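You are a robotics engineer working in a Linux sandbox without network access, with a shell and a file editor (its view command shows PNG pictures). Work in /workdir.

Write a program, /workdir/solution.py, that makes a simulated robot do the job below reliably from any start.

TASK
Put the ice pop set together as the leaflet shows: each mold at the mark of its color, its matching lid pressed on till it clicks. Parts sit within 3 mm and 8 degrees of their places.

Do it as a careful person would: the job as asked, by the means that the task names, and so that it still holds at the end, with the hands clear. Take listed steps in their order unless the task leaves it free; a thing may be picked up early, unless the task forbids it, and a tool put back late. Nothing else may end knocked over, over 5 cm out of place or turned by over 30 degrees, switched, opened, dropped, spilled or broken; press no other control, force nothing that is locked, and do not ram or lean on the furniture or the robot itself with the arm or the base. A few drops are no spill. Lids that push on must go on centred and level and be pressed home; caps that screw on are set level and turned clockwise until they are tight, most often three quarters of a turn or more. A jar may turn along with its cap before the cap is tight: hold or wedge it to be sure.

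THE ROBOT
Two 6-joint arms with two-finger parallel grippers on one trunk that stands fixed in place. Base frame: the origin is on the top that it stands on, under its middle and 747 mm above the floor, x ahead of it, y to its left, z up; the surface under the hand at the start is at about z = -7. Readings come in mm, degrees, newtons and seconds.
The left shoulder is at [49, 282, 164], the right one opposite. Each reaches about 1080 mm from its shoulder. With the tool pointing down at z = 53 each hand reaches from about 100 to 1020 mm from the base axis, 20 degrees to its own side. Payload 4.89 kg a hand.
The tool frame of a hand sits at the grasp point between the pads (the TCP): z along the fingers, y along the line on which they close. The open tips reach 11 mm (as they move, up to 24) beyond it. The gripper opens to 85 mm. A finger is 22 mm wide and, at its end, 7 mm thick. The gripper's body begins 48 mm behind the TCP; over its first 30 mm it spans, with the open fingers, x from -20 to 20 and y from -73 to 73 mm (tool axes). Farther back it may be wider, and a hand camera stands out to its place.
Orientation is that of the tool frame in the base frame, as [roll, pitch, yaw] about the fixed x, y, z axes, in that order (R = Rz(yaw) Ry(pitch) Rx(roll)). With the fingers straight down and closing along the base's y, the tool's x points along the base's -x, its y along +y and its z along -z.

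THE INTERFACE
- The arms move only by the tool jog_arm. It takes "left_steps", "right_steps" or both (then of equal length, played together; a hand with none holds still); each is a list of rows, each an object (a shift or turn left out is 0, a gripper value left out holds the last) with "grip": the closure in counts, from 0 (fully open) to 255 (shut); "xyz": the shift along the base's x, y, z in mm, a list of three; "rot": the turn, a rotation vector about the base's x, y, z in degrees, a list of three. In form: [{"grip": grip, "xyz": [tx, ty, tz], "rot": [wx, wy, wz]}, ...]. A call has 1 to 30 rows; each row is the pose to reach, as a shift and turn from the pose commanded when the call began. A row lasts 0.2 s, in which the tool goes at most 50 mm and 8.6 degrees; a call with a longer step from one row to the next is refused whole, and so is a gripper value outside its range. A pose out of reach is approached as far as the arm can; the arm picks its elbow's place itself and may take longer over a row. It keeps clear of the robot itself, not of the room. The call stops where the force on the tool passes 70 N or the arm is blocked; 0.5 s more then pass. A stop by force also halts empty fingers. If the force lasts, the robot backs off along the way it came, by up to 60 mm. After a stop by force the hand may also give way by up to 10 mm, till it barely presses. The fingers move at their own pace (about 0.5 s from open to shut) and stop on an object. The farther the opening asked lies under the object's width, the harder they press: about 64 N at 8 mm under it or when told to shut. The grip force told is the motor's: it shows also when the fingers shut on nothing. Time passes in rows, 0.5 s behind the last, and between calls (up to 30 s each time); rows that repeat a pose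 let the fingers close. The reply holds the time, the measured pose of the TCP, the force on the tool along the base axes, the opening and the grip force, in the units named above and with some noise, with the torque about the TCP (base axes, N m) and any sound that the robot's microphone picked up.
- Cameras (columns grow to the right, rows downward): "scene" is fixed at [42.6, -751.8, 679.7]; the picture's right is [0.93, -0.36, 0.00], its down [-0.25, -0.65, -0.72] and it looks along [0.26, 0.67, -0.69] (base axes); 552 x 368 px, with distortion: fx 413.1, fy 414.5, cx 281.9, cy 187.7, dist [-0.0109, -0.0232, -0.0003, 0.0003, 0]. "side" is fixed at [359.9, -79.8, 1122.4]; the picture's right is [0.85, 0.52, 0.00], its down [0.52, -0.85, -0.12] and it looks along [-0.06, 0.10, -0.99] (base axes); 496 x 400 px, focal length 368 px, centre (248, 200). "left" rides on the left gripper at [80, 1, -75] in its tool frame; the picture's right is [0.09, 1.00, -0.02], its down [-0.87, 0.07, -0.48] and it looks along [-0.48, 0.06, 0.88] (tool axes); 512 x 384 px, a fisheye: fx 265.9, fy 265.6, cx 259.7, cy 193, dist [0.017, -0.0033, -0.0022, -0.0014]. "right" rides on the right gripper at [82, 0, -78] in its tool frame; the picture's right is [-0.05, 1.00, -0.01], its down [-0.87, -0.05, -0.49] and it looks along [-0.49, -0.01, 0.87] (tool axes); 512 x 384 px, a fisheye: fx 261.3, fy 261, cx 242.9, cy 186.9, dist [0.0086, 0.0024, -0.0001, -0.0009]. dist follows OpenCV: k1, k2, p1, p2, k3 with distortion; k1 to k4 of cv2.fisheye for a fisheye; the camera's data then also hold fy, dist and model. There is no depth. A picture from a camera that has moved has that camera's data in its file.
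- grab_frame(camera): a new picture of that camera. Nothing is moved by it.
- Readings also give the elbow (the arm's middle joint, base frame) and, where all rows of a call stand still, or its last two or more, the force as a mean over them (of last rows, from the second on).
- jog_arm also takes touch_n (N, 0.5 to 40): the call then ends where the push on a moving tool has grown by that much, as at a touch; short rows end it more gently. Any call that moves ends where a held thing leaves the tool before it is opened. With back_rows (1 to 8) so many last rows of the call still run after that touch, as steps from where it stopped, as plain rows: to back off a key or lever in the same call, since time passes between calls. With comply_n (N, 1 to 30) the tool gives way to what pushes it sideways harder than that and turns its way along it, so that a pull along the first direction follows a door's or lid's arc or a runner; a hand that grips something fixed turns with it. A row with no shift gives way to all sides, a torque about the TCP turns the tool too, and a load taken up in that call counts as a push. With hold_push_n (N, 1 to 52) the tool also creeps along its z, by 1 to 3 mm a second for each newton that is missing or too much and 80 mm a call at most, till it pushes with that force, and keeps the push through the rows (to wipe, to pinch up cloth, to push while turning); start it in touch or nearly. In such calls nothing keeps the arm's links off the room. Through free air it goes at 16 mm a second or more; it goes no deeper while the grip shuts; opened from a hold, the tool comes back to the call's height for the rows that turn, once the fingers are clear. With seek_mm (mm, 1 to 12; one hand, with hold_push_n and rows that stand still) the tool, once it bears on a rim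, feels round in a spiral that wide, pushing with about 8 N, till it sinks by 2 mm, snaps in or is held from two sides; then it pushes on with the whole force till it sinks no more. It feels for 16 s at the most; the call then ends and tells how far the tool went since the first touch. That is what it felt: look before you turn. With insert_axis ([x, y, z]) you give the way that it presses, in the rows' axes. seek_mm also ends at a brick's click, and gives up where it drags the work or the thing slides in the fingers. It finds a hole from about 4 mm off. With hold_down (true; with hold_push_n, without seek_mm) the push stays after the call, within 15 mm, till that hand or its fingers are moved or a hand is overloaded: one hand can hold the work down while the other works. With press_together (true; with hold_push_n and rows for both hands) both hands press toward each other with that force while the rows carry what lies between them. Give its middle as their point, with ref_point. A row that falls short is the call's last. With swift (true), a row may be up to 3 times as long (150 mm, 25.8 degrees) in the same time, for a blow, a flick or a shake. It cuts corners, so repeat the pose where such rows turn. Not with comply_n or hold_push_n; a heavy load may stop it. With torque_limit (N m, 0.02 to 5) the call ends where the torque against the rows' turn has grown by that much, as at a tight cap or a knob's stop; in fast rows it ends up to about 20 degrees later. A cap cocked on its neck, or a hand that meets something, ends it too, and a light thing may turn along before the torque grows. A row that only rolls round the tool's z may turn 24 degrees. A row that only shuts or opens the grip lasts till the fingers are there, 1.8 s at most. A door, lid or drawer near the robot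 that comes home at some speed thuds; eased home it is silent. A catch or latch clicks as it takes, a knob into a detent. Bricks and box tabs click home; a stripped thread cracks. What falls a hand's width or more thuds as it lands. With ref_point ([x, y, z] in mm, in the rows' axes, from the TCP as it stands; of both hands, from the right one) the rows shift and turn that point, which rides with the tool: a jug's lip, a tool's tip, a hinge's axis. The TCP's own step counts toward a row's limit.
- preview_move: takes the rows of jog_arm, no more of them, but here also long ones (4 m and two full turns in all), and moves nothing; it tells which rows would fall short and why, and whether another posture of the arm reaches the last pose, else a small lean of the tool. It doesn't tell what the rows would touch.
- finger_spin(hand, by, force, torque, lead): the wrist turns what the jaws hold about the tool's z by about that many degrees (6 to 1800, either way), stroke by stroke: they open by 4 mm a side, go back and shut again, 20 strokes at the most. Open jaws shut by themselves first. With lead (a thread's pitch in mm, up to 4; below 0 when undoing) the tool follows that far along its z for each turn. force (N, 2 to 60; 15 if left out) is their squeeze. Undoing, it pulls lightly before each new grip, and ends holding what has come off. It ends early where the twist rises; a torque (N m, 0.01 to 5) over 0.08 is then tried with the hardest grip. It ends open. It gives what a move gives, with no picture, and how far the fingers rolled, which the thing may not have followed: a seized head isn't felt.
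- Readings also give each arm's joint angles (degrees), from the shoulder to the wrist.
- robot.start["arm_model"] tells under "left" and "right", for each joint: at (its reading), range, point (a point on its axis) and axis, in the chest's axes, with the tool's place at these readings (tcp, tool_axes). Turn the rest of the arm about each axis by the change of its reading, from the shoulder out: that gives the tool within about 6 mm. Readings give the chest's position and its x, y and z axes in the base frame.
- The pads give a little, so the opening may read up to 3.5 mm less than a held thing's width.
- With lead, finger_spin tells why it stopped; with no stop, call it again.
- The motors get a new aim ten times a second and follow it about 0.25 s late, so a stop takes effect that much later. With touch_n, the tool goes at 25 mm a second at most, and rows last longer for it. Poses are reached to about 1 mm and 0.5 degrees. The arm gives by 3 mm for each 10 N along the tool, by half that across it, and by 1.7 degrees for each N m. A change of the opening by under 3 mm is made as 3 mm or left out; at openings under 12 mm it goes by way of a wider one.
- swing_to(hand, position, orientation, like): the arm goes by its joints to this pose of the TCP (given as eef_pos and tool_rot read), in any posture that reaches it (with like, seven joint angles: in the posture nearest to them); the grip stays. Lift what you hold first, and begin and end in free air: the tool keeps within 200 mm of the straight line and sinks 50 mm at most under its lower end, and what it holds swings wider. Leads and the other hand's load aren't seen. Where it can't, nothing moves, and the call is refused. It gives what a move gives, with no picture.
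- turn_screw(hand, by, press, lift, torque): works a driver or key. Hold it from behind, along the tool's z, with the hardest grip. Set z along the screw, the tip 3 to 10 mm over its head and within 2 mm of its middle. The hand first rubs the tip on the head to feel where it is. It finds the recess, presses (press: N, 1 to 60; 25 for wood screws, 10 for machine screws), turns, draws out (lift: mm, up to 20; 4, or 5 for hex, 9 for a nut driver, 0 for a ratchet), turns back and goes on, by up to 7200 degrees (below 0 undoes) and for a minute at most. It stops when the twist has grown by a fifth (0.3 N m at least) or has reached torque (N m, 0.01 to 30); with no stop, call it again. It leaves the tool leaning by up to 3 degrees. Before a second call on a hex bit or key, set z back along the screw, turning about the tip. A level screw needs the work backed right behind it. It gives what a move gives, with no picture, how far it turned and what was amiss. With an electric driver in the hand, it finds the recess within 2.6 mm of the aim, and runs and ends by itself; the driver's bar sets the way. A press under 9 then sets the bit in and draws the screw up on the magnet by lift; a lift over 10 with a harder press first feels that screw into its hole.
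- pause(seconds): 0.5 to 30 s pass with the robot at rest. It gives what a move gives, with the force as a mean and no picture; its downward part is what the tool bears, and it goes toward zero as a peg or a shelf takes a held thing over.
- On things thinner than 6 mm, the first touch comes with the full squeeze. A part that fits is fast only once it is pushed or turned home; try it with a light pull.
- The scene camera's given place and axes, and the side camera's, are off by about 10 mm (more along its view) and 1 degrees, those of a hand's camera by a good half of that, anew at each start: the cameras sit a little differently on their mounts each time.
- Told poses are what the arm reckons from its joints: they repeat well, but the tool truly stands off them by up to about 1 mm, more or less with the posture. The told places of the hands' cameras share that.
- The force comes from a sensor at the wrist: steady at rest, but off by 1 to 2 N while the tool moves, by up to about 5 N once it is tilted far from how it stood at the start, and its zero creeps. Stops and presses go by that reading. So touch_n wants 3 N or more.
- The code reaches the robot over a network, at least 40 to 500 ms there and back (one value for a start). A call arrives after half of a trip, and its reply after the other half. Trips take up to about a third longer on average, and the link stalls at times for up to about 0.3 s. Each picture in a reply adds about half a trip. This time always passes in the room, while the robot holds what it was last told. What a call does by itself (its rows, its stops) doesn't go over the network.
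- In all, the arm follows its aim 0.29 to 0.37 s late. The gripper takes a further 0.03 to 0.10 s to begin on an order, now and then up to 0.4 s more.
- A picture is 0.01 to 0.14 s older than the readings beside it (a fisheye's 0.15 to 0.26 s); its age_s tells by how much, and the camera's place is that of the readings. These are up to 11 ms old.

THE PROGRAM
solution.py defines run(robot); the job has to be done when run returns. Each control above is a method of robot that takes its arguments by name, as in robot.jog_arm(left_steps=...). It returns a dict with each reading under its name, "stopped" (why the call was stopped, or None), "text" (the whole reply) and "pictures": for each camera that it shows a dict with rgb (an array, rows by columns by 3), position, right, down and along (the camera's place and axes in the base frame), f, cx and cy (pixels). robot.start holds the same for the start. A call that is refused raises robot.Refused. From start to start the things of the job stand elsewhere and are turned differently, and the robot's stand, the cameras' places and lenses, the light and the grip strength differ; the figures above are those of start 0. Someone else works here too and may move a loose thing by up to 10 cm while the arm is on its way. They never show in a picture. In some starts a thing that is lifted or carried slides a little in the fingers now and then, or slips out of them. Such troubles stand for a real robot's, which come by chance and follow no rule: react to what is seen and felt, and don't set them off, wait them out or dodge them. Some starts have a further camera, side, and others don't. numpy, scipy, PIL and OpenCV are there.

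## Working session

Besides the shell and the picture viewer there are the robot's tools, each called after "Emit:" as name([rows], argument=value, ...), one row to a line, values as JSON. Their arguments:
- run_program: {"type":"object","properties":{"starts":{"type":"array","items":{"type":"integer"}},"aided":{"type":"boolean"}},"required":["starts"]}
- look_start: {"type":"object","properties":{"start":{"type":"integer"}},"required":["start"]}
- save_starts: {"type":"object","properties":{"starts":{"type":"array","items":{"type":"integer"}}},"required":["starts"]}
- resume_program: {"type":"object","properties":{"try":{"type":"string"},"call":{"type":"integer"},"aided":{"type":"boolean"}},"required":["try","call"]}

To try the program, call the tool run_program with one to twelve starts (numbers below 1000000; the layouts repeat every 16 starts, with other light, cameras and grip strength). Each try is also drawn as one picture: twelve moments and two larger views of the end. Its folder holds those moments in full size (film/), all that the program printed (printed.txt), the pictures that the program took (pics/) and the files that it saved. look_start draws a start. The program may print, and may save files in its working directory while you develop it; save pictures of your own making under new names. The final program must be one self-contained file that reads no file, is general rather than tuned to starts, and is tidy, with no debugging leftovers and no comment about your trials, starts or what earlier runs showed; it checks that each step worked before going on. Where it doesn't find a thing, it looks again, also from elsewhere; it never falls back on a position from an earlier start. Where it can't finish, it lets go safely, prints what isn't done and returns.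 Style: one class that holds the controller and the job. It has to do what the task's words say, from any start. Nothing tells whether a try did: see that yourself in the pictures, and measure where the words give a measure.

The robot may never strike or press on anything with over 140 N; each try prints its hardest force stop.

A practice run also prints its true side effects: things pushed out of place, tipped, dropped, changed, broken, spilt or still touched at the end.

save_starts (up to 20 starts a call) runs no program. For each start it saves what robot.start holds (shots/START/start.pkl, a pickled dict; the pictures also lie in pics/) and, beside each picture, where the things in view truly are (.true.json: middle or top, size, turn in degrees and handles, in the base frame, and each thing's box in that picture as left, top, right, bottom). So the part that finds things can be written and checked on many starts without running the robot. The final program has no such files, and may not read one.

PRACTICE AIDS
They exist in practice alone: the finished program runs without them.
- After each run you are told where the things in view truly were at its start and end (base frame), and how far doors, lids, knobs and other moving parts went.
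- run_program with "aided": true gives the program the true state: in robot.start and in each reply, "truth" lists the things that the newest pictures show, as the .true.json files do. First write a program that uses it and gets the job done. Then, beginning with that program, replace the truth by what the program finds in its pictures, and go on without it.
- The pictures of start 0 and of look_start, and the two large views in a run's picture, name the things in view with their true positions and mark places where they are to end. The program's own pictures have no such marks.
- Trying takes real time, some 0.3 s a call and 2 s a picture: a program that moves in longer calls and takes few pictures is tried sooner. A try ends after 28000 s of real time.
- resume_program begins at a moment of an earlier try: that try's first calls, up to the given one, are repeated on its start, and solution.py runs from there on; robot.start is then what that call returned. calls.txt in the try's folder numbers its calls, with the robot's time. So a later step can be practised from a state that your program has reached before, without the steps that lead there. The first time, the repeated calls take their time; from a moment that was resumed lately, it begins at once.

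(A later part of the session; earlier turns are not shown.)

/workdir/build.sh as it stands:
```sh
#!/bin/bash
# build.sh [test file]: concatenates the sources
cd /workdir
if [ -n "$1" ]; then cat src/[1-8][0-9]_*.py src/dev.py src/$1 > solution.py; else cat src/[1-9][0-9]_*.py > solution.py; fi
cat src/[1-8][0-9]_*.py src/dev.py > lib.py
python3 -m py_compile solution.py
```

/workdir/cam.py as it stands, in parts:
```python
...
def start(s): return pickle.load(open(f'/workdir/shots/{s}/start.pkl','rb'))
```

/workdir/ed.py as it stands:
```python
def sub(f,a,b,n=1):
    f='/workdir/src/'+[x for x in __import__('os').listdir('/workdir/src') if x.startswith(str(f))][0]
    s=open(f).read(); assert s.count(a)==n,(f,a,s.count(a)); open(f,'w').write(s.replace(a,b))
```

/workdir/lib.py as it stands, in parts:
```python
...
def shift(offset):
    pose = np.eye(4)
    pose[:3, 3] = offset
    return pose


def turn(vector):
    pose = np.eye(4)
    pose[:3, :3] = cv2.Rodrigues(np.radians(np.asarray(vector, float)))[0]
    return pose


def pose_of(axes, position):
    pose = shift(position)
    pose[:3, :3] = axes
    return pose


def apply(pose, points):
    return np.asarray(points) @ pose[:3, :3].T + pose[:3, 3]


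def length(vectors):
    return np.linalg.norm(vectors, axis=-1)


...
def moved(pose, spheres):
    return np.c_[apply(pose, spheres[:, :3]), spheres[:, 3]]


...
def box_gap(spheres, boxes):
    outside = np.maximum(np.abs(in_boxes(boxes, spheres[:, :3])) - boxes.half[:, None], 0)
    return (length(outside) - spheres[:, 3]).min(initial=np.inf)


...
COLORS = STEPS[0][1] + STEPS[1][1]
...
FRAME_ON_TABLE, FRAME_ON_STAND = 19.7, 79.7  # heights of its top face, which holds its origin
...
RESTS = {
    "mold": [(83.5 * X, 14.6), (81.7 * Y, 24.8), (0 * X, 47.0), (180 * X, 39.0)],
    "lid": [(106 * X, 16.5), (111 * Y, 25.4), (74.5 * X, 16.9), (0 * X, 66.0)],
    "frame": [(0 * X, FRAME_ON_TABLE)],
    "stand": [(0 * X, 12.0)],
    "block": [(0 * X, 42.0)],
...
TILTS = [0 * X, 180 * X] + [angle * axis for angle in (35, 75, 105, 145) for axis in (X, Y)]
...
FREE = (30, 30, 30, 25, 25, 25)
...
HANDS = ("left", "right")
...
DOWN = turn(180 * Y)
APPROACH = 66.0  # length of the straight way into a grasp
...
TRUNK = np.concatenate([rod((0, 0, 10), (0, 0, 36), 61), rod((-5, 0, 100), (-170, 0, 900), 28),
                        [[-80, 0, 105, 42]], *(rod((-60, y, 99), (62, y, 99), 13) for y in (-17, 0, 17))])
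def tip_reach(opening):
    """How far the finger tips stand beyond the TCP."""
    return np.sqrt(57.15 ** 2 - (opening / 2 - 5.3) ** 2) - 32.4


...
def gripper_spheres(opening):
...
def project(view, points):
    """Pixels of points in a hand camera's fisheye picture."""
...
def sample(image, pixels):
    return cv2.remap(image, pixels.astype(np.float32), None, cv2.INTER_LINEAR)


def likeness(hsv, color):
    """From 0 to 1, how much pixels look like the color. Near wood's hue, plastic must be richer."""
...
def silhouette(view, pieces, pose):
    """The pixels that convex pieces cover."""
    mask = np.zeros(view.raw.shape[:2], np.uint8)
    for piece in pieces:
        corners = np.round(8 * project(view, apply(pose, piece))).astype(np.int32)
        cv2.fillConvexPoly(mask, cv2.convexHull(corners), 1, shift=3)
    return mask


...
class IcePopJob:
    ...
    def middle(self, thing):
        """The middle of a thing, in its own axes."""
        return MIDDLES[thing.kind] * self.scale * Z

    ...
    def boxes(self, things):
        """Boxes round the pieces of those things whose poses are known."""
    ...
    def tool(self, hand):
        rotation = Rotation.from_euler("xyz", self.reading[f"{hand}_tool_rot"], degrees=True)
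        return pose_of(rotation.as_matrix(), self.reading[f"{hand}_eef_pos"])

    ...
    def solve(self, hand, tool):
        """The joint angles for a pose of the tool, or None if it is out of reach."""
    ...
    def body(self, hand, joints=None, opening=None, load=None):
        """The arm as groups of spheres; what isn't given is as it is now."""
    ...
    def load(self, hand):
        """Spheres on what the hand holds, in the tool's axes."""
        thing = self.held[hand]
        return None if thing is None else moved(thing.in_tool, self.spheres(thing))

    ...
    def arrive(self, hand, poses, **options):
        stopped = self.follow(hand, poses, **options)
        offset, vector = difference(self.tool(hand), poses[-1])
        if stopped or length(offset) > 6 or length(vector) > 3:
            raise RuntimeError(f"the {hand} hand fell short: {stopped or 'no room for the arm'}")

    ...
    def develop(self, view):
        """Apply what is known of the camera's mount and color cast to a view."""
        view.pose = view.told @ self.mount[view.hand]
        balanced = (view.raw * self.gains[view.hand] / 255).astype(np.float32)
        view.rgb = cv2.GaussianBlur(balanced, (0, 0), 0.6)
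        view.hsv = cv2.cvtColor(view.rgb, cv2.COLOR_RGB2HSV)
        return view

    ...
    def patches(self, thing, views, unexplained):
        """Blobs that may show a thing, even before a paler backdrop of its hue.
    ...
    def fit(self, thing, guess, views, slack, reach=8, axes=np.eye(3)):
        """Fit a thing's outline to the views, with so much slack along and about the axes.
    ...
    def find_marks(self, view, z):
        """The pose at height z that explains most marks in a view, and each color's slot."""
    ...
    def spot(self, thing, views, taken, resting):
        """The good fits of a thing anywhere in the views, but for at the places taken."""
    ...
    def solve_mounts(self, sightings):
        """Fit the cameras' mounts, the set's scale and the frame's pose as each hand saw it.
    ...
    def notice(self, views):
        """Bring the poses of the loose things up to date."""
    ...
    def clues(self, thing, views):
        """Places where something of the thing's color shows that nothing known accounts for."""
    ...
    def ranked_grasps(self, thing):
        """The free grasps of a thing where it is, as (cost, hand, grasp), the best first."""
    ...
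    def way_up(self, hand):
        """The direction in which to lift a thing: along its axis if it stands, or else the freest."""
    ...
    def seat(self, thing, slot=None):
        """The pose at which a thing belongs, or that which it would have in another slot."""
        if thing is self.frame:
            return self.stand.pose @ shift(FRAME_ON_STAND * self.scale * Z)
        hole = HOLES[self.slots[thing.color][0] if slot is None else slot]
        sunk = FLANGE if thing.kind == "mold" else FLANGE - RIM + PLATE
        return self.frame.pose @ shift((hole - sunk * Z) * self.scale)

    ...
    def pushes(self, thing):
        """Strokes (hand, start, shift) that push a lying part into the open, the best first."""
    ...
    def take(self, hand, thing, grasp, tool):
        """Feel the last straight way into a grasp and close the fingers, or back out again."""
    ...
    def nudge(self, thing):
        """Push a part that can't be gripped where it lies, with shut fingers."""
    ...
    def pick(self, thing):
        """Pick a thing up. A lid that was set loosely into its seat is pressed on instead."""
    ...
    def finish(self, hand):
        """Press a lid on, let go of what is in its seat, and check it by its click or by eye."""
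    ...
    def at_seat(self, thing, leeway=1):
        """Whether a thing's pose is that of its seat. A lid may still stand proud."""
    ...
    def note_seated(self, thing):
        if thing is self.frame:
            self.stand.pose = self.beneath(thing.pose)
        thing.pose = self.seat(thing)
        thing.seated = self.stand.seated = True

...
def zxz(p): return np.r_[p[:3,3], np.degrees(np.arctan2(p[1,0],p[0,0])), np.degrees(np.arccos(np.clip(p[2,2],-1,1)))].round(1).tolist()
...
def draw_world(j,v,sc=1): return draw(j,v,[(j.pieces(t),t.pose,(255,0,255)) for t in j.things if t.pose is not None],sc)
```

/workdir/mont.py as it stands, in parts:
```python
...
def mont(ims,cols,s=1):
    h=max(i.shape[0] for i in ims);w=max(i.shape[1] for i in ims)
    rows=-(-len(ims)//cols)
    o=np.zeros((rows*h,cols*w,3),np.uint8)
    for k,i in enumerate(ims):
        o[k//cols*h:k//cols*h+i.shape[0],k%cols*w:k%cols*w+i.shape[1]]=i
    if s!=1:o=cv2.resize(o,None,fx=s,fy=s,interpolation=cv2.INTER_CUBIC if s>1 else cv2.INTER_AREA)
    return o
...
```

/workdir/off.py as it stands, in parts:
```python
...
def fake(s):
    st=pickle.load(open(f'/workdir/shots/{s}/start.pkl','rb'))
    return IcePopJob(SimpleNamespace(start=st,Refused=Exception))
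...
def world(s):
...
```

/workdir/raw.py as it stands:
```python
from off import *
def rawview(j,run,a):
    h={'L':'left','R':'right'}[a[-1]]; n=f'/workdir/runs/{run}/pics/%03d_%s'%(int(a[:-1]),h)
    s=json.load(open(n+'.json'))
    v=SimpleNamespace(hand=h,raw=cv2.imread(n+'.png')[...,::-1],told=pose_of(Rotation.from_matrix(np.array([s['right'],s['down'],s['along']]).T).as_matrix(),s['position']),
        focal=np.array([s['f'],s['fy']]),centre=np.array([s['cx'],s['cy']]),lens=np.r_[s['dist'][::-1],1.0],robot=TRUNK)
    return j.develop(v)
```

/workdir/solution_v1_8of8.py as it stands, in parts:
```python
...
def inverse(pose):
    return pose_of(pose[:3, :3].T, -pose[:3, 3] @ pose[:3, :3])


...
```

View /workdir/v/a.png

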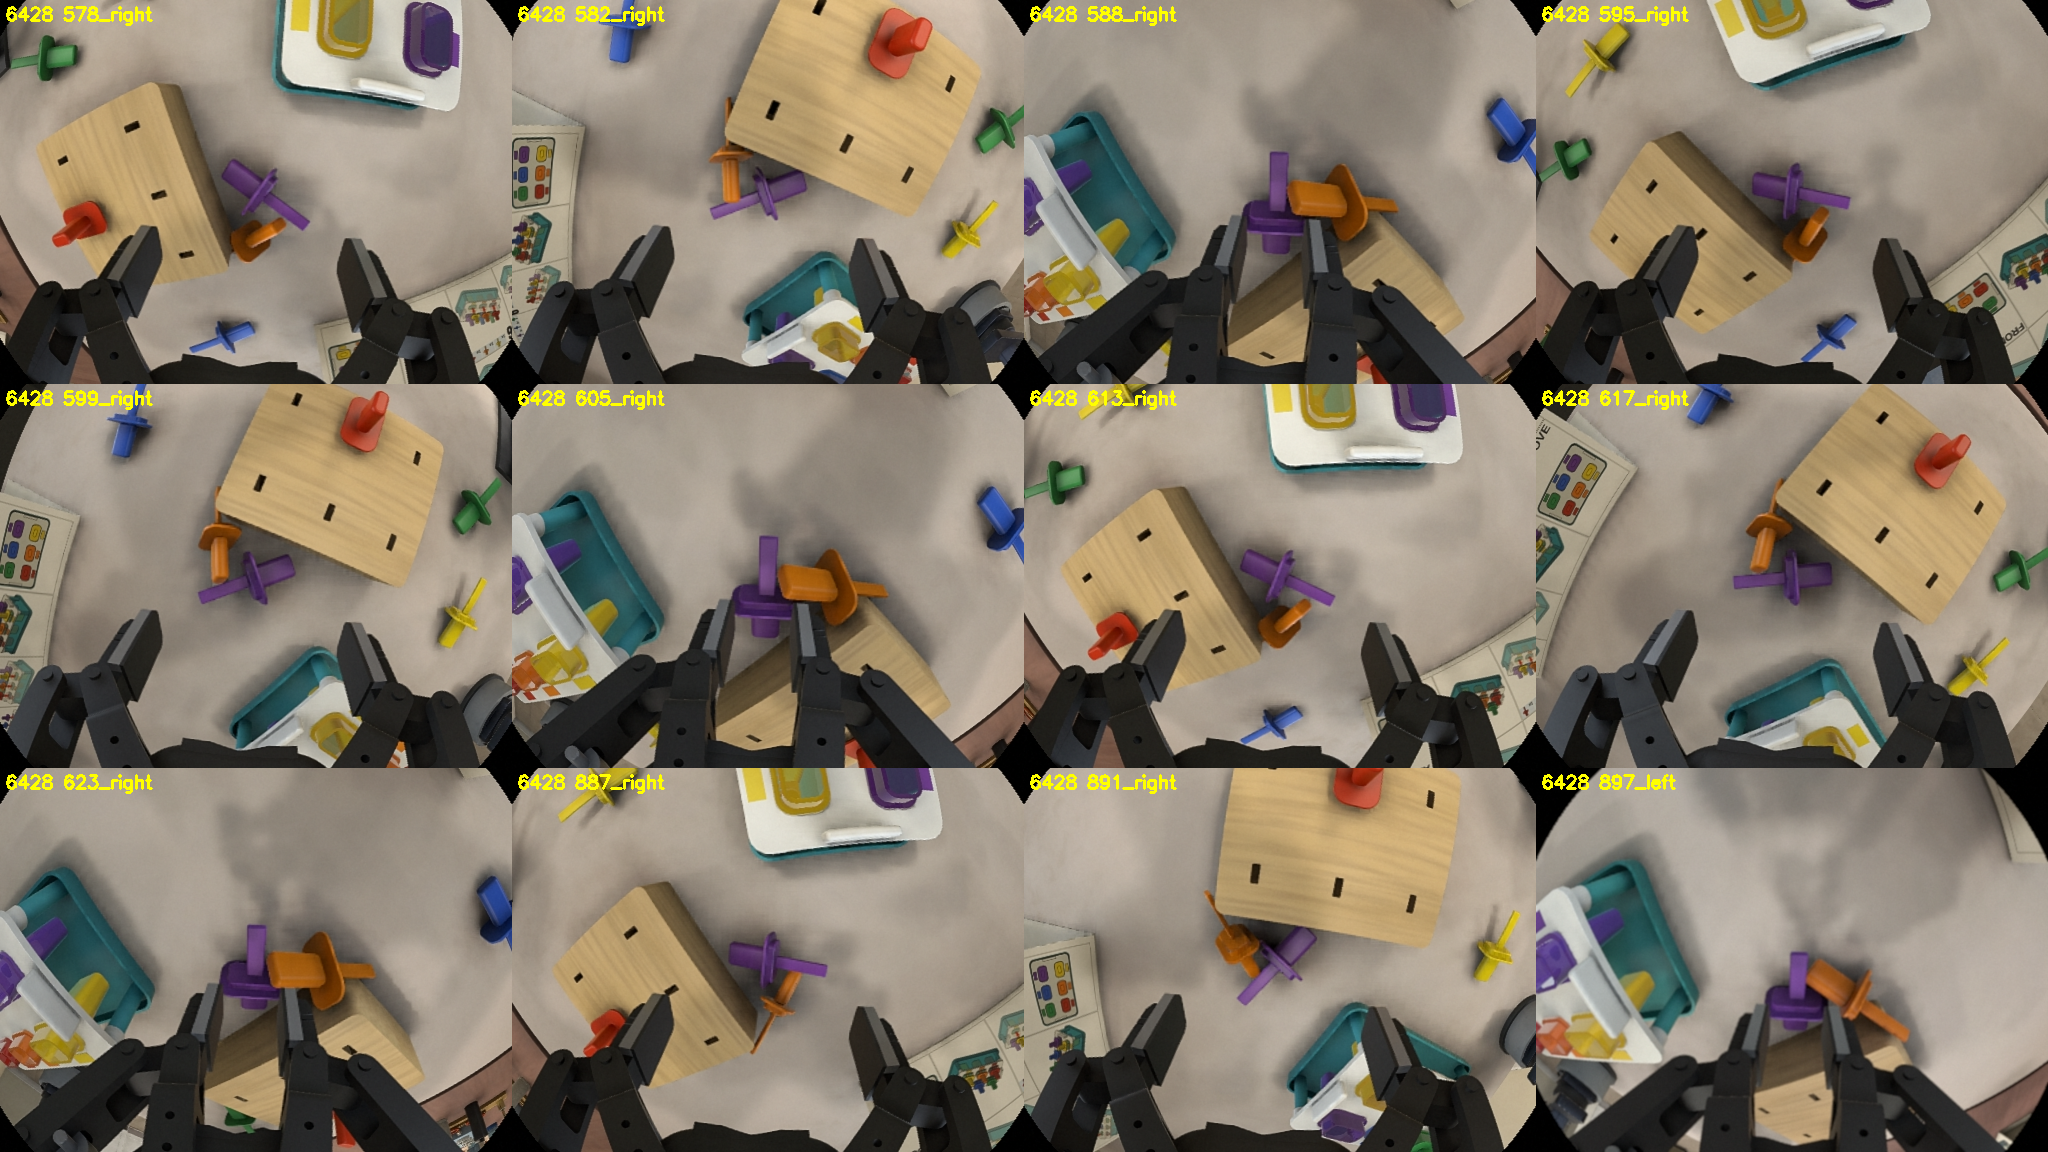

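```bash
cd /workdir && cat > replay.py <<'E'
"""offline calibration from a clean run's pictures: j=recal(run); v=rview(j,run,'578R')"""
from raw import *
import os
def names(r):
    fs=sorted(glob.glob(f'runs/{r}/pics/*.png'),key=lambda f:int(os.path.basename(f).split('_')[0]))
    fs=[os.path.basename(f)[:-4] for f in fs if not os.path.basename(f).startswith('000')]
    return [f.split('_')[0]+f.split('_')[1][0].upper() for f in fs]
def rview(j,r,a):
    v=rawview(j,r,a)
    s0=json.load(open(f"runs/{r}/pics/000_{v.hand}.json"))
    R0=Rotation.from_matrix(np.array([s0['right'],s0['down'],s0['along']]).T).as_matrix()
    v.tool=v.told@inverse(pose_of(DOWN[:3,:3].T@R0,[81,0,-77]))
    q=j.solve(v.hand,v.tool)
    v.robot=np.r_[j.body(v.hand,q,85).whole if q is not None else moved(v.tool,gripper_spheres(85)),TRUNK]
    return v
def recal(r):
    s=int(r.split('start')[1]); ns=names(r); hs=''.join(n[-1] for n in ns)
    m=re.match(r'(L{7,})(R{10,})(LLL)',hs)
    j=fake(0); sightings={}
    for hand,part in (('left',ns[:m.end(1)]),('right',ns[m.start(2):m.start(2)+9])):
        vs=[rview(j,r,a) for a in part]
        for view in vs:
            smooth = cv2.blur(view.raw, (5, 5)).reshape(-1, 3)
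            white = smooth[smooth.min(1) >= np.percentile(smooth.min(1), 99)].mean(0)
            j.gains[hand] = white.mean() / white
            pose, slots = j.find_marks(j.develop(view), j.table + FRAME_ON_TABLE)
            if len(slots)==6: j.slots=slots; j.frame.pose=pose; break
        seen=[]
        for view in vs[-8:]:
            j.develop(view)
            pose, _ = j.find_marks(view, j.frame.pose[2, 3])
            if pose is not None:
                result = j.fit(j.frame, pose, [view], FREE, 12)
                if result.score > 0.7 and result.seen > 0.7: seen.append((view,result.pose))
        sightings[hand]=seen
        bar = np.linspace(-80 * X, 80 * X, 9)[None]
        white = np.concatenate([sample(view.raw, project(view, apply(pose, bar)))[0] for view, pose in seen]) + 1.0
        j.gains[hand] = np.median(white.mean(1, keepdims=True) / white, axis=0)
    solved, j.scale, worst = j.solve_mounts(sightings)
    j.mount = {hand: mount for hand, (mount, _) in zip(HANDS, solved)}
    j.frame.pose = solved[-1][1]
    j.table = np.mean([frame[2, 3] for _, frame in solved]) - FRAME_ON_TABLE * j.scale
    w=world(s%16 if s%16!=2 else 18); j.bounds=w.bounds; j.leaflet.pose=w.leaflet.pose; j.surveyed=True
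    for part in (ns[m.end(2)-3:m.end(2)],ns[m.start(3):m.end(3)]):
        vs=[rview(j,r,a) for a in part]; j.notice(vs[:1]); j.notice(vs)
    j.worst=worst
    return j
def state(j):
    for t in j.things: print('  ',t.name,None if t.pose is None else zxz(t.pose@shift(j.middle(t) if t.kind!='leaflet' else 0*Z)),round(t.merit))
E
cat > a.py <<'E'
from replay import *
r='037_start6428'; j=recal(r); print(j.scale,j.table,j.worst); state(j)
j.frame.pose=j.seat(j.frame); j.note_seated(j.frame)
for c in COLORS: j.note_seated(j.parts['mold',c])
ims=[]; o=j.parts['lid','orange']; p=j.parts['lid','purple']
for pair in (('578R','582R'),('595R','599R'),('613R','617R'),('630R','635R'),('802R','806R'),('887R','891R')):
    vs=[rview(j,r,a) for a in pair]; j.notice(vs)
    print(pair,'orange',None if o.pose is None else zxz(o.pose@shift(j.middle(o))),round(o.merit),'purple',None if p.pose is None else zxz(p.pose@shift(j.middle(p))))
    for resting in (True,False):
        t=time.time(); fs=j.spot(o,vs,[],resting)
        print('   ',resting,round(time.time()-t,1),[(round(f.score,2),round(f.merit),round(f.seen,2),zxz(f.pose@shift(j.middle(o)))) for f in sorted(fs,key=lambda f:-f.merit)[:1]])
    ims+=[draw_world(j,v,2)[200:620,250:800] for v in vs]
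cv2.imwrite('v/a.png',mont(ims,4))
E
python3 a.py | sed 's/np.float64//g'
```

```text
0.9901204219065177 -7.760590818103674 0.25434031918133887
   white frame [469.1, 139.8, 11.5, -107.1, 0.0] 0
   teal stand [230.9, 102.0, 4.2, 159.6, 0.0] 99
   wood block [379.1, -166.3, 33.5, 91.5, 0.0] 100
   white leaflet [620.0, 173.0, -8.3, -90.0, 55.0] 0
   purple mold [285.3, 535.1, 6.1, 81.0, 82.9] 59
   blue mold [538.4, 431.6, 6.3, 83.2, 83.5] 42
   green mold [402.3, 428.8, 7.1, 84.3, 83.6] 60
   yellow mold [277.8, 424.7, 6.0, 62.0, 83.0] 65
   orange mold [283.5, 275.6, 6.1, -71.5, 83.5] 88
   red mold [424.1, 351.3, 7.0, -103.6, 83.4] 69
   purple lid [410.4, -47.0, 8.7, -49.1, 106.6] 74
   blue lid [608.3, -146.3, 8.4, -175.8, 106.2] 31
   green lid [197.5, -230.8, 8.3, 158.7, 106.0] 111
   yellow lid [162.0, -98.6, 8.2, -178.0, 106.6] 90
   orange lid [452.2, -67.3, 17.5, 105.3, 111.2] 17
   red lid [380.3, -209.4, 57.4, 91.2, 0.0] 44
('578R', '582R') orange None 0 purple [410.3, -45.3, 8.1, -48.6, 106.1]
    True 0.7 []
    False 2.9 []
('595R', '599R') orange None 0 purple [409.8, -45.3, 8.2, -47.5, 106.1]
    True 1.2 []
    False 1.6 [((0.93), 81, (0.85), [455.6, -65.1, 17.0, 67.1, 69.0])]
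('613R', '617R') orange None 0 purple [409.4, -45.5, 7.8, -46.4, 106.1]
    True 0.8 []
    False 1.2 [((0.91), 77, (0.89), [455.3, -65.0, 17.0, 66.6, 70.2])]
('630R', '635R') orange None 0 purple [408.6, -45.7, 8.1, -44.2, 106.1]
    True 0.9 []
    False 4.2 []
('802R', '806R') orange None 0 purple [408.5, -45.7, 8.2, -44.0, 106.0]
    True 0.7 []
    False 2.7 [((0.93), 79, (0.84), [456.4, -66.2, 16.7, 68.7, 69.5])]
('887R', '891R') orange None 0 purple [406.1, -43.2, 8.1, -34.6, 105.8]
    True 0.7 []
    False 1.1 [((0.96), 100, (0.88), [449.4, -54.8, 17.4, -9.5, 111.2])]
```

View /workdir/v/a.png

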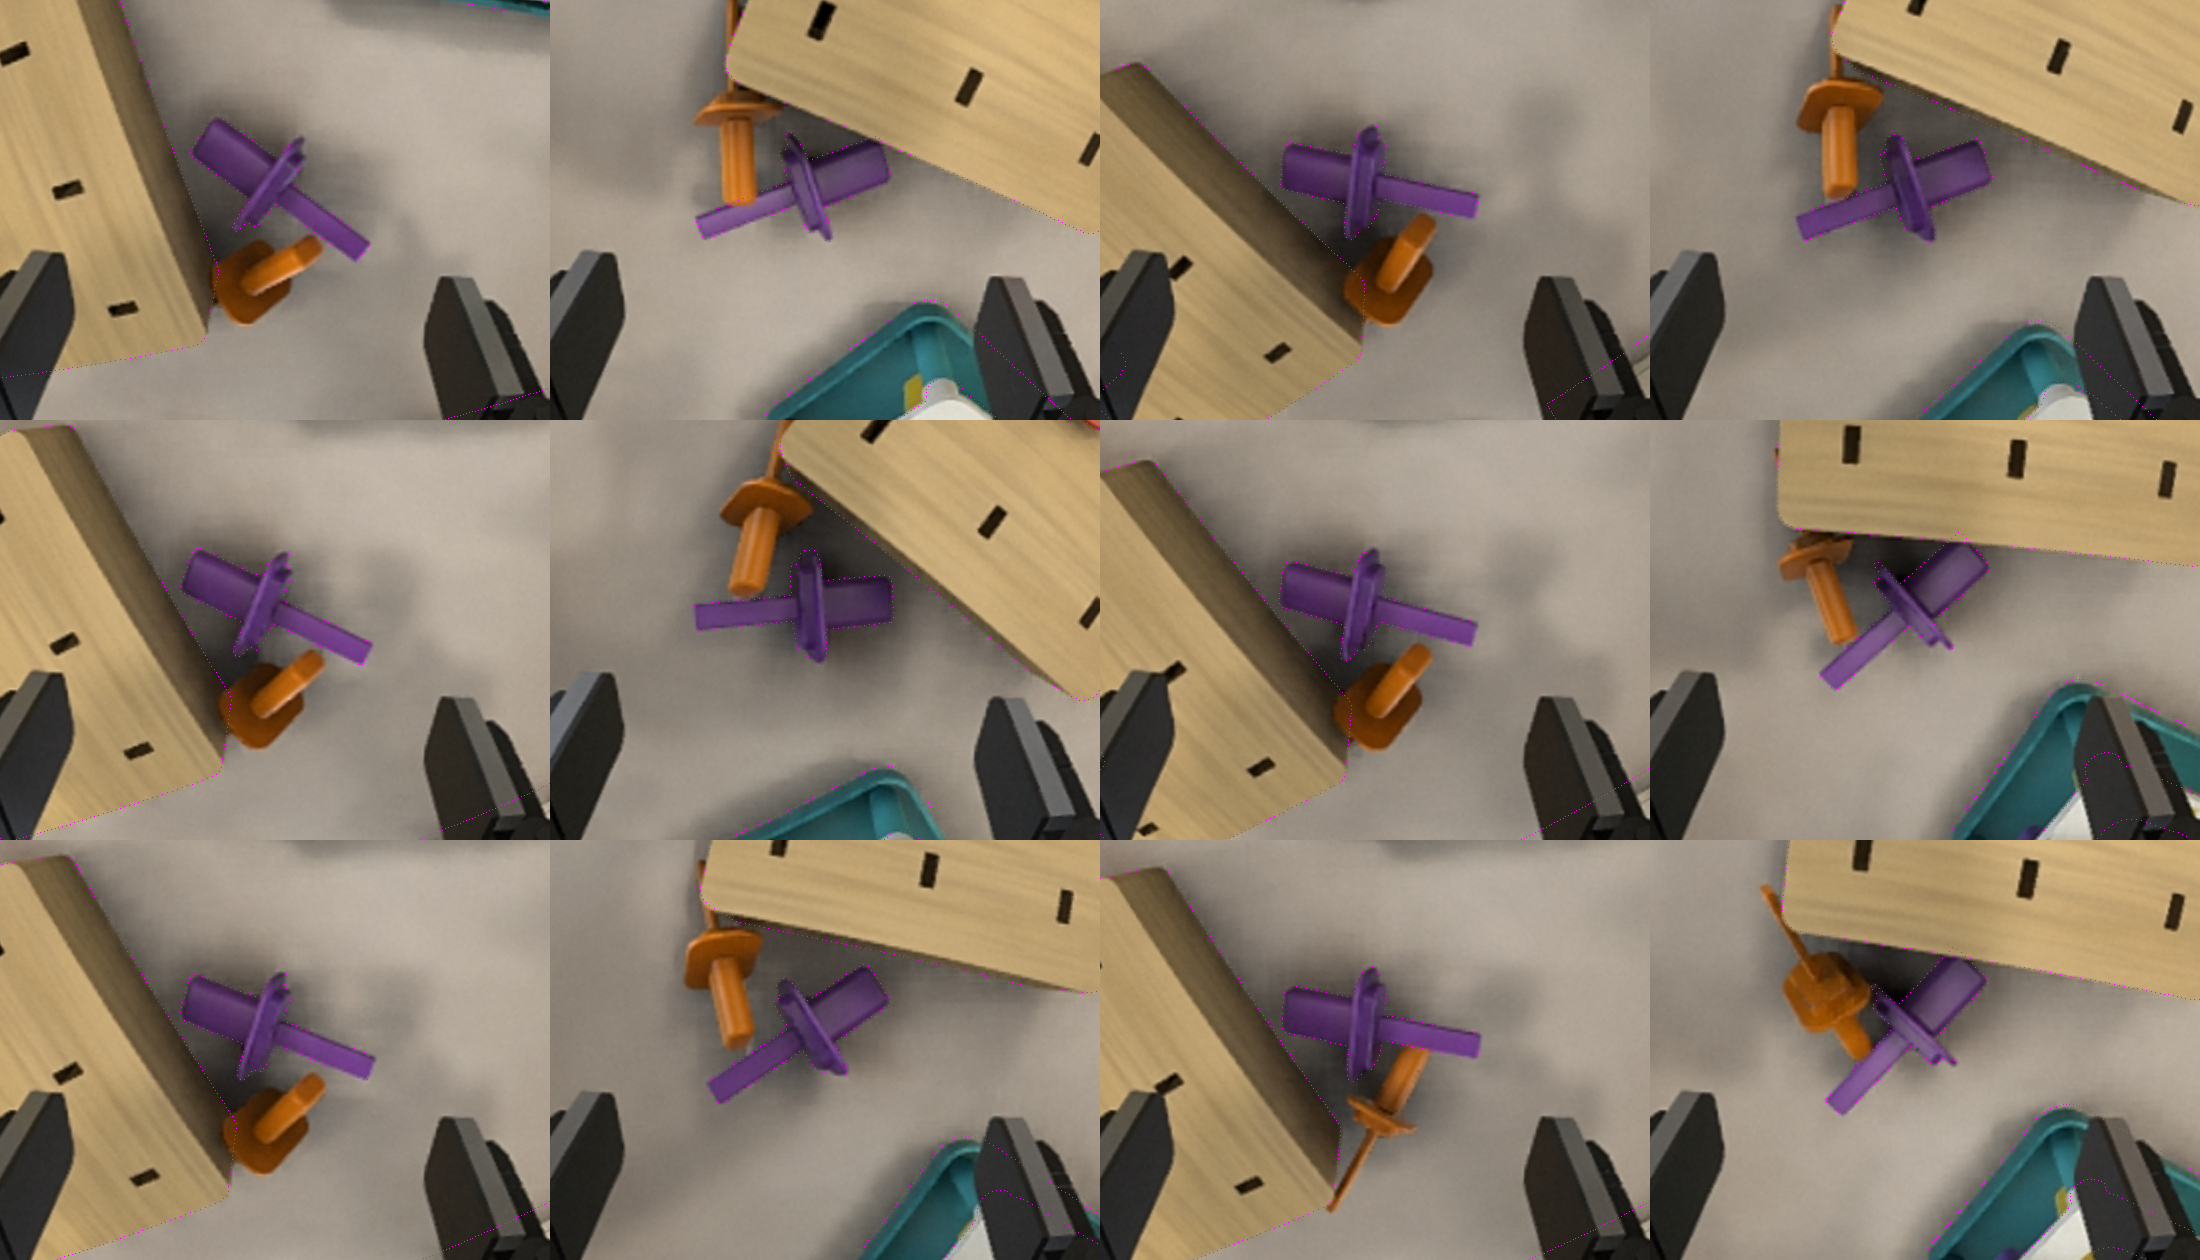

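```bash
cd /workdir && cat > a.py <<'E'
from replay import *
import lib
lib.RESTS['lid'].insert(3,(69*Y,25.9))
r='037_start6428'; j=recal(r)
j.frame.pose=j.seat(j.frame); j.note_seated(j.frame)
for c in COLORS: j.note_seated(j.parts['mold',c])
ims=[]; o=j.parts['lid','orange']; p=j.parts['lid','purple']
print(zxz(o.pose@shift(j.middle(o))),o.merit)
for pair in (('578R','582R'),('595R','599R'),('613R','617R'),('630R','635R'),('802R','806R'),('853R','857R'),('871R','875R'),('887R','891R')):
    o.pose=None
    vs=[rview(j,r,a) for a in pair]; j.notice(vs)
    print(pair,'orange',None if o.pose is None else zxz(o.pose@shift(j.middle(o))),round(o.merit),'blobs',[(b.pixel.round().tolist(),b.size) for b in j.patches(o,vs,False)])
    if o.pose is None:
        fs=j.spot(o,vs,[],False)
        if fs: o.pose=max(fs,key=lambda f:f.merit).pose
    if o.pose is not None:
        rk=j.ranked_grasps(p)
        print('    grasps',len(rk),[(round(c,1),h,round(apply(g.tool,tip_reach(g.width)*Z)[2]),round(g.width)) for c,h,g in rk[:4]], 'pushes',[(h,s.round().tolist()) for h,_,s in islice(j.pushes(p),2)])
    ims+=[np.vstack([draw_world(j,v,1)[100:310,125:400],cv2.cvtColor((likeness(v.hsv,'orange')*255).astype(np.uint8),cv2.COLOR_GRAY2BGR)[100:310,125:400]]) for v in vs]
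cv2.imwrite('v/a.png',mont(ims,8))
E
python3 a.py | sed 's/np.float64//g; s/np.int32//g'
```

```text
[452.5, -67.5, 17.7, 106.9, 68.9] 28.40411421434138
('578R', '582R') orange None 0 blobs [([80.0, 223.0], (700)), ([253.0, 238.0], (1592)), ([490.0, 313.0], (156)), ([389.0, 41.0], (1082)), ([219.0, 168.0], (1321)), ([29.0, 173.0], (171)), ([11.0, 250.0], (164)), ([22.0, 295.0], (111)), ([348.0, 355.0], (164))]
('595R', '599R') orange None 0 blobs [([269.0, 237.0], (1767)), ([503.0, 262.0], (174)), ([443.0, 287.0], (126)), ([428.0, 300.0], (173)), ([87.0, 364.0], (570)), ([366.0, 36.0], (775)), ([219.0, 162.0], (1650)), ([31.0, 169.0], (190)), ([4.0, 306.0], (110)), ([393.0, 378.0], (152))]
    grasps 8 [((72.2), 'left', 15, 3), ((72.2), 'right', 15, 3), ((81.4), 'left', 15, 3), ((81.4), 'right', 15, 3)] pushes [('left', [60.0, 0.0, 0.0]), ('right', [60.0, 0.0, 0.0])]
('613R', '617R') orange None 0 blobs [([258.0, 239.0], (1612)), ([88.0, 250.0], (588)), ([508.0, 280.0], (66)), ([466.0, 315.0], (189)), ([494.0, 19.0], (563)), ([406.0, 75.0], (695)), ([232.0, 149.0], (1845)), ([43.0, 106.0], (194))]
    grasps 4 [((68.6), 'left', 15, 3), ((68.6), 'right', 15, 3), ((74.5), 'left', 15, 3), ((74.5), 'right', 15, 3)] pushes [('left', [60.0, 0.0, 0.0]), ('right', [60.0, 0.0, 0.0])]
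('630R', '635R') orange None 0 blobs [([265.0, 240.0], (1672)), ([13.0, 291.0], (1854)), ([98.0, 265.0], (276)), ([491.0, 286.0], (220)), ([427.0, 306.0], (122)), ([85.0, 367.0], (769)), ([323.0, 15.0], (643)), ([211.0, 179.0], (1229)), ([48.0, 236.0], (155)), ([427.0, 310.0], (157))]
('802R', '806R') orange None 0 blobs [([259.0, 242.0], (1665)), ([90.0, 258.0], (631)), ([471.0, 310.0], (202)), ([84.0, 367.0], (789)), ([334.0, 24.0], (582)), ([213.0, 166.0], (1703)), ([32.0, 210.0], (185)), ([16.0, 295.0], (208)), ([401.0, 364.0], (138))]
    grasps 4 [((59.8), 'left', 15, 3), ((59.8), 'right', 15, 3), ((61.2), 'left', 15, 3), ((61.2), 'right', 15, 3)] pushes []
('853R', '857R') orange None 0 blobs [([419.0, 63.0], (275)), ([439.0, 86.0], (1786)), ([112.0, 130.0], (755)), ([236.0, 222.0], (816)), ([253.0, 348.0], (195)), ([496.0, 28.0], (972)), ([85.0, 31.0], (195)), ([9.0, 78.0], (176)), ([247.0, 145.0], (1803)), ([434.0, 140.0], (588))]
    grasps 2 [((62.0), 'left', 15, 3), ((62.1), 'right', 15, 3)] pushes [('left', [60.0, 0.0, 0.0]), ('right', [60.0, 0.0, 0.0])]
('871R', '875R') orange None 0 blobs [([18.0, 28.0], (1328)), ([135.0, 46.0], (705)), ([470.0, 105.0], (225)), ([484.0, 133.0], (1576)), ([215.0, 218.0], (1350)), ([56.0, 11.0], (203)), ([10.0, 45.0], (141)), ([265.0, 156.0], (1528)), ([409.0, 217.0], (582)), ([190.0, 342.0], (605)), ([211.0, 344.0], (84))]
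    grasps 6 [((52.3), 'right', 15, 12), ((52.3), 'right', 15, 12), ((52.3), 'left', 15, 12), ((52.3), 'left', 15, 12)] pushes [('left', [60.0, 0.0, 0.0]), ('right', [60.0, 0.0, 0.0])]
('887R', '891R') orange None 0 blobs [([266.0, 235.0], (1141)), ([13.0, 283.0], (1712)), ([92.0, 265.0], (638)), ([476.0, 305.0], (195)), ([84.0, 367.0], (793)), ([339.0, 17.0], (580)), ([212.0, 175.0], (1796)), ([39.0, 219.0], (162))]
    grasps 104 [((27.8), 'left', 15, 12), ((27.8), 'left', 15, 12), ((27.8), 'right', 15, 12), ((27.8), 'right', 15, 12)] pushes [('left', [56.0, 21.0, 0.0]), ('left', [56.0, 21.0, 0.0])]
```

View /workdir/v/a.png

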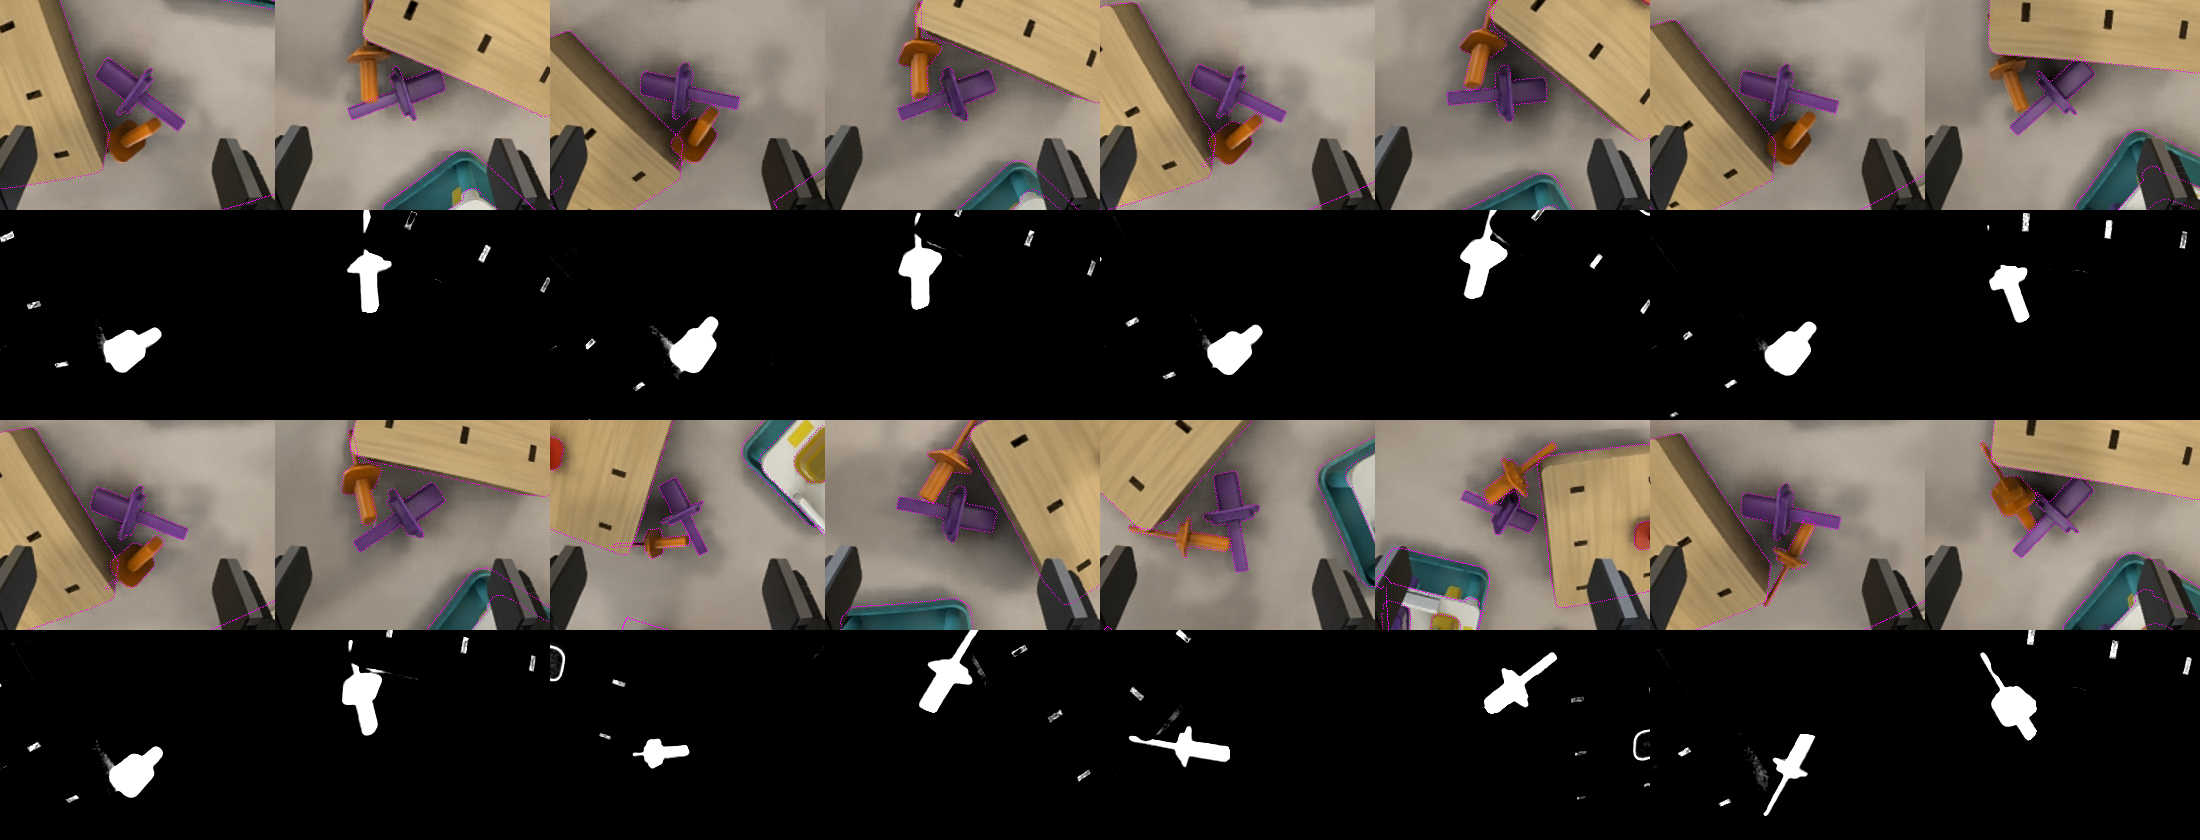

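```bash
cd /workdir && cat > a.py <<'E'
from ed import sub
sub(10,'''    "lid": [(106 * X, 16.5), (111 * Y, 25.4), (74.5 * X, 16.9), (0 * X, 66.0)],''',
'''    "lid": [(106 * X, 16.5), (111 * Y, 25.4), (74.5 * X, 16.9), (69 * Y, 25.9), (0 * X, 66.0)],''')
sub(10,'''        """pose is None while unknown, merit is the evidence for it, in_tool the pose in a hand."""
        return SimpleNamespace(kind=kind, color=color, name=f"{color} {kind}", pose=None, merit=0.0,
                               in_tool=None, width=0.0, fallen=False, seated=False, clicked=False,
                               troubles=0)
''','''        """pose is None while unknown, merit is the evidence for it, in_tool the pose in a hand.

        missed holds the grasps that have failed since the thing was last gripped.
        """
        return SimpleNamespace(kind=kind, color=color, name=f"{color} {kind}", pose=None, merit=0.0,
                               in_tool=None, width=0.0, fallen=False, seated=False, clicked=False,
                               troubles=0, missed=[])
''')
sub(40,'''    def sweep(self, hand):
''','''    def notice_leaning(self, part, views, place):
        """Find a part that shows near a place but rests in no known way, as when it leans."""
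        if part.merit < 50 and any(length((clue - place)[:2]) < 110 for clue in self.clues(part, views)):
            for fit in self.spot(part, views, [], resting=False):
                if fit.score > 0.75 and fit.merit > part.merit:
                    part.pose, part.merit = fit.pose, fit.merit

    def sweep(self, hand):
''')
sub(40,'''        self.notice(views)
        if thing is self.frame:
''','''        self.notice(views)
        for part in self.loose_parts(thing):
            self.notice_leaning(part, views, target)
        if thing is self.frame:
''')
sub(10,'''    def pieces(self, thing, pose=None):
''','''    def loose_parts(self, without):
        return [part for part in self.parts.values()
                if part is not without and not part.seated and part.in_tool is None]

    def pieces(self, thing, pose=None):
''')
sub(50,'''                    variety = thing.troubles * self.rng.random()
''','''                    variety = thing.troubles * self.rng.random() + 6 * sum(
                        length((grasp.tool - missed.tool) @ [0, 0, 20, 1]) < 20 for missed in thing.missed)
''')
sub(60,'''    def nudge(self, thing):
        """Push a part that can't be gripped where it lies, with shut fingers."""
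''','''    def make_room(self, thing):
        """Push a part that can't be gripped into the open, or else take a neighbor from beside it."""
        thing.missed = []
''')
sub(60,'''                return
        raise RuntimeError(f"no hand can get at the {thing.name}")
''','''                return
        spheres = moved(thing.pose, self.spheres(thing))
        for part in self.loose_parts(thing):
            if box_gap(spheres, self.boxes([part])) < 20 and self.pick(part):
                return
        raise RuntimeError(f"no hand can get at the {thing.name}")
''')
sub(60,'''        """Pick a thing up. A lid that was set loosely into its seat is pressed on instead."""
''','''        """Pick a thing up, or press it on if it is a lid that was set loosely into its seat.

        Tells whether a hand could get at it.
        """
''')
sub(60,'''            self.nudge(thing)
            return
''','''            return False
''')
sub(60,'''        self.take(hand, thing, grasp, thing.pose @ grasp.tool)
        if thing.kind == "lid" and self.at_seat(thing) and not thing.fallen:
            self.finish(hand)
            return
        thing.fallen = False
        self.arrive(hand, [shift(APPROACH * self.way_up(hand)) @ self.tool(hand)], step=15)
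''','''        thing.missed.append(grasp)
        self.take(hand, thing, grasp, thing.pose @ grasp.tool)
        thing.missed = []
        if thing.kind == "lid" and self.at_seat(thing) and not thing.fallen:
            self.finish(hand)
        else:
            thing.fallen = False
            self.arrive(hand, [shift(APPROACH * self.way_up(hand)) @ self.tool(hand)], step=15)
        return True
''')
sub(70,'''        if not thing.seated:
            self.pick(thing)
''','''        hemmed_in = len(thing.missed) > 2 and thing.pose[2, 2] < 0.8
        if not thing.seated and (hemmed_in or not self.pick(thing)):
            self.make_room(thing)
''')
E
python3 a.py && ./build.sh && cat > b.py <<'E'
from replay import *
import lib
r='037_start6428'; j=recal(r)
j.frame.pose=j.seat(j.frame); j.note_seated(j.frame)
for c in COLORS: j.note_seated(j.parts['mold',c])
o=j.parts['lid','orange']; p=j.parts['lid','purple']
base=list(lib.TILTS)
diag=[Rotation.from_matrix((turn(a*X)@turn(s*Z))[:3,:3]).as_rotvec(degrees=True) for a in (70,110) for s in (45,-45)]
for pair in (('578R','582R'),('595R','599R'),('613R','617R'),('630R','635R'),('648R','652R'),('665R','669R'),('802R','806R'),('819R','823R'),('836R','841R'),('853R','857R'),('871R','875R'),('887R','891R')):
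    vs=[rview(j,r,a) for a in pair]; out=[]
    for tl in (base,base+diag):
        lib.TILTS[:]=tl
        o.pose=None; o.merit=0; j.notice(vs); t=time.time()
        for part in j.loose_parts(p): j.notice_leaning(part,vs,apply(p.pose,j.middle(p)))
        out.append((None if o.pose is None else zxz(o.pose@shift(j.middle(o))),round(o.merit),round(time.time()-t,1)))
    print(pair,out)
E
python3 b.py | sed 's/np.float64//g; s/np.int32//g'; cat src/t_job.py
```

```text
('578R', '582R') [(None, 0, 2.6), ([455.5, -65.1, 17.2, -112.9, 68.9], 80, 2.1)]
('595R', '599R') [([455.6, -65.1, 16.9, 66.9, 69.1], 81, 1.4), ([455.6, -65.1, 17.0, 67.1, 69.0], 81, 1.9)]
('613R', '617R') [([455.3, -65.0, 17.0, 66.7, 70.1], 75, 1.2), ([455.3, -65.0, 17.1, -113.8, 70.3], 79, 1.5)]
('630R', '635R') [(None, 0, 4.0), (None, 0, 5.3)]
('648R', '652R') [([456.0, -65.2, 15.9, 67.4, 69.6], 74, 1.2), ([456.0, -65.2, 15.9, 67.4, 69.6], 74, 1.4)]
('665R', '669R') [([456.3, -66.2, 15.7, 67.9, 69.2], 79, 1.1), ([456.3, -66.2, 15.7, 67.9, 69.2], 79, 1.5)]
('802R', '806R') [([456.4, -66.2, 16.8, 68.7, 69.6], 82, 2.7), ([456.3, -66.2, 17.0, -111.3, 69.6], 85, 3.7)]
('819R', '823R') [(None, 0, 2.4), (None, 0, 2.7)]
('836R', '841R') [([456.7, -67.0, 16.1, 70.7, 68.2], 88, 5.7), ([456.7, -67.0, 16.1, 70.7, 68.2], 88, 6.9)]
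('853R', '857R') [([453.8, -61.6, 17.5, -131.8, 81.7], 95, 1.2), ([453.8, -61.6, 17.4, -131.8, 81.7], 95, 1.5)]
('871R', '875R') [([452.3, -59.1, 18.1, 22.6, 94.0], 114, 1.3), ([452.3, -59.1, 18.1, 22.7, 94.0], 115, 1.5)]
('887R', '891R') [([449.4, -54.8, 17.4, -9.5, 111.2], 100, 1.2), ([449.4, -54.8, 17.4, -9.6, 111.2], 100, 1.5)]
import sys
class Dev(IcePopJob):
    views=[]; out=open('log.txt','w')
    def say(s,*a): print(len(s.robot.log)-1,*a,file=s.out,flush=True)
    def picture(s,h):
        v=super().picture(h); v.truth=s.robot.truth; v.call=len(s.robot.log)-1; v.tool=s.tool(h); v.reading={k:x for k,x in s.reading.items() if k not in('pictures','truth')}
        v.things=[dict(vars(t)) for t in s.things]; v.held={k:t and t.name for k,t in s.held.items()}
        s.views.append({k:x for k,x in vars(v).items() if k not in('rgb','hsv')}); return v
    def take_reading(s,r):
        if r.get('heard') or (r.get('stopped') and 'as was asked' not in r['stopped']): s.say('!!',r.get('heard'),r.get('stopped'),r['left_wrist_force'],r['right_wrist_force'])
        super().take_reading(r)
    def jog(s,h,rows,**o):
        r=super().jog(h,rows,**o); who=sys._getframe(1).f_code.co_name
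        if 'hold_push_n' in o or who=='press': s.say('  push',o.get('hold_push_n'),o.get('seek_mm'),s.tool(h)[:3,3],s.reading[h+'_wrist_force'])
        return r
    def follow(s,h,poses,**o):
        r=super().follow(h,poses,**o)
        if r: s.say('  touch',sys._getframe(1).f_code.co_name,o,difference(poses[-1],s.tool(h))[0].round(1))
        return r
    def arrive(s,h,poses,**o):
        try: super().arrive(h,poses,**o)
        except RuntimeError:
            s.say('!! arrive',h,'at',s.joints(h).tolist(),'other',s.joints(OTHER[h]).tolist(),'goal',s.solve(h,poses[-1])); raise
    def route(s,h,goal):
        r=super().route(h,goal)
        if r is None: s.say('!! noway',sys._getframe(1).f_code.co_name,h,'at',s.joints(h).tolist(),'other',s.joints(OTHER[h]).tolist(),'goal',s.solve(h,goal))
        return r
    def fit(s,t,guess,views,*a):
        f=super().fit(t,guess,views,*a); who=sys._getframe(1).f_code.co_name
        if who in('spot','notice','sight_marks'): return f
        m=shift(s.middle(t)); d=difference(guess@m,f.pose@m); e=''
        if s.robot.truth:
            c=[q@turn(a*Z)@m for k,q in true_poses(s.robot.truth) if k==t.kind for a in(0,180)]
            if c: e=min((difference(q,f.pose@m) for q in c),key=lambda d:length(d[0])+length(d[1])); e='err %.1f %.1f'%(length(e[0]),length(e[1]))
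        s.say('  fit',who,t.name,'score %.2f seen %.2f moved %.1f %.1f'%(f.score,f.seen,length(d[0]),length(d[1])),e)
        return f
def wrap(name):
    def f(s,*a,**k):
        s.say(name,*[x if isinstance(x,str) else getattr(x,'name','') for x in a])
        try: r=getattr(IcePopJob,name)(s,*a,**k)
        except RuntimeError as e: s.say('!! error in',name,e); raise
        if name=='take': s.say('  width %.1f want %.1f cost %.1f'%(s.opening(a[0]),a[2].width,a[2].cost),s.reading[a[0]+'_grasp_force'],s.reading[a[0]+'_wrist_force'])
        if name=='finish' and not all(t.seated for t in s.things if t is s.now): s.say('!! not seated'); print('not seated',s.now.name)
        return r
    setattr(Dev,name,f)
for n in 'locate inspect sweep pick take hand_over lay_down set_in nudge try_pull finish'.split(): wrap(n)
def home(s,t): s.now=t; s.say('==',t.name); IcePopJob.bring_home(s,t)
Dev.bring_home=home
def run(robot):
    j=Dev(Spy(robot))
    if j.robot.truth: true_poses(j.robot.truth)
    try: j.run()
    except Exception: traceback.print_exc()
    j.say('cpu',time.process_time())
    pickle.dump(dict(views=j.views,state={k:x for k,x in vars(j).items() if k not in('robot',)}),open('survey.pkl','wb'))
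```

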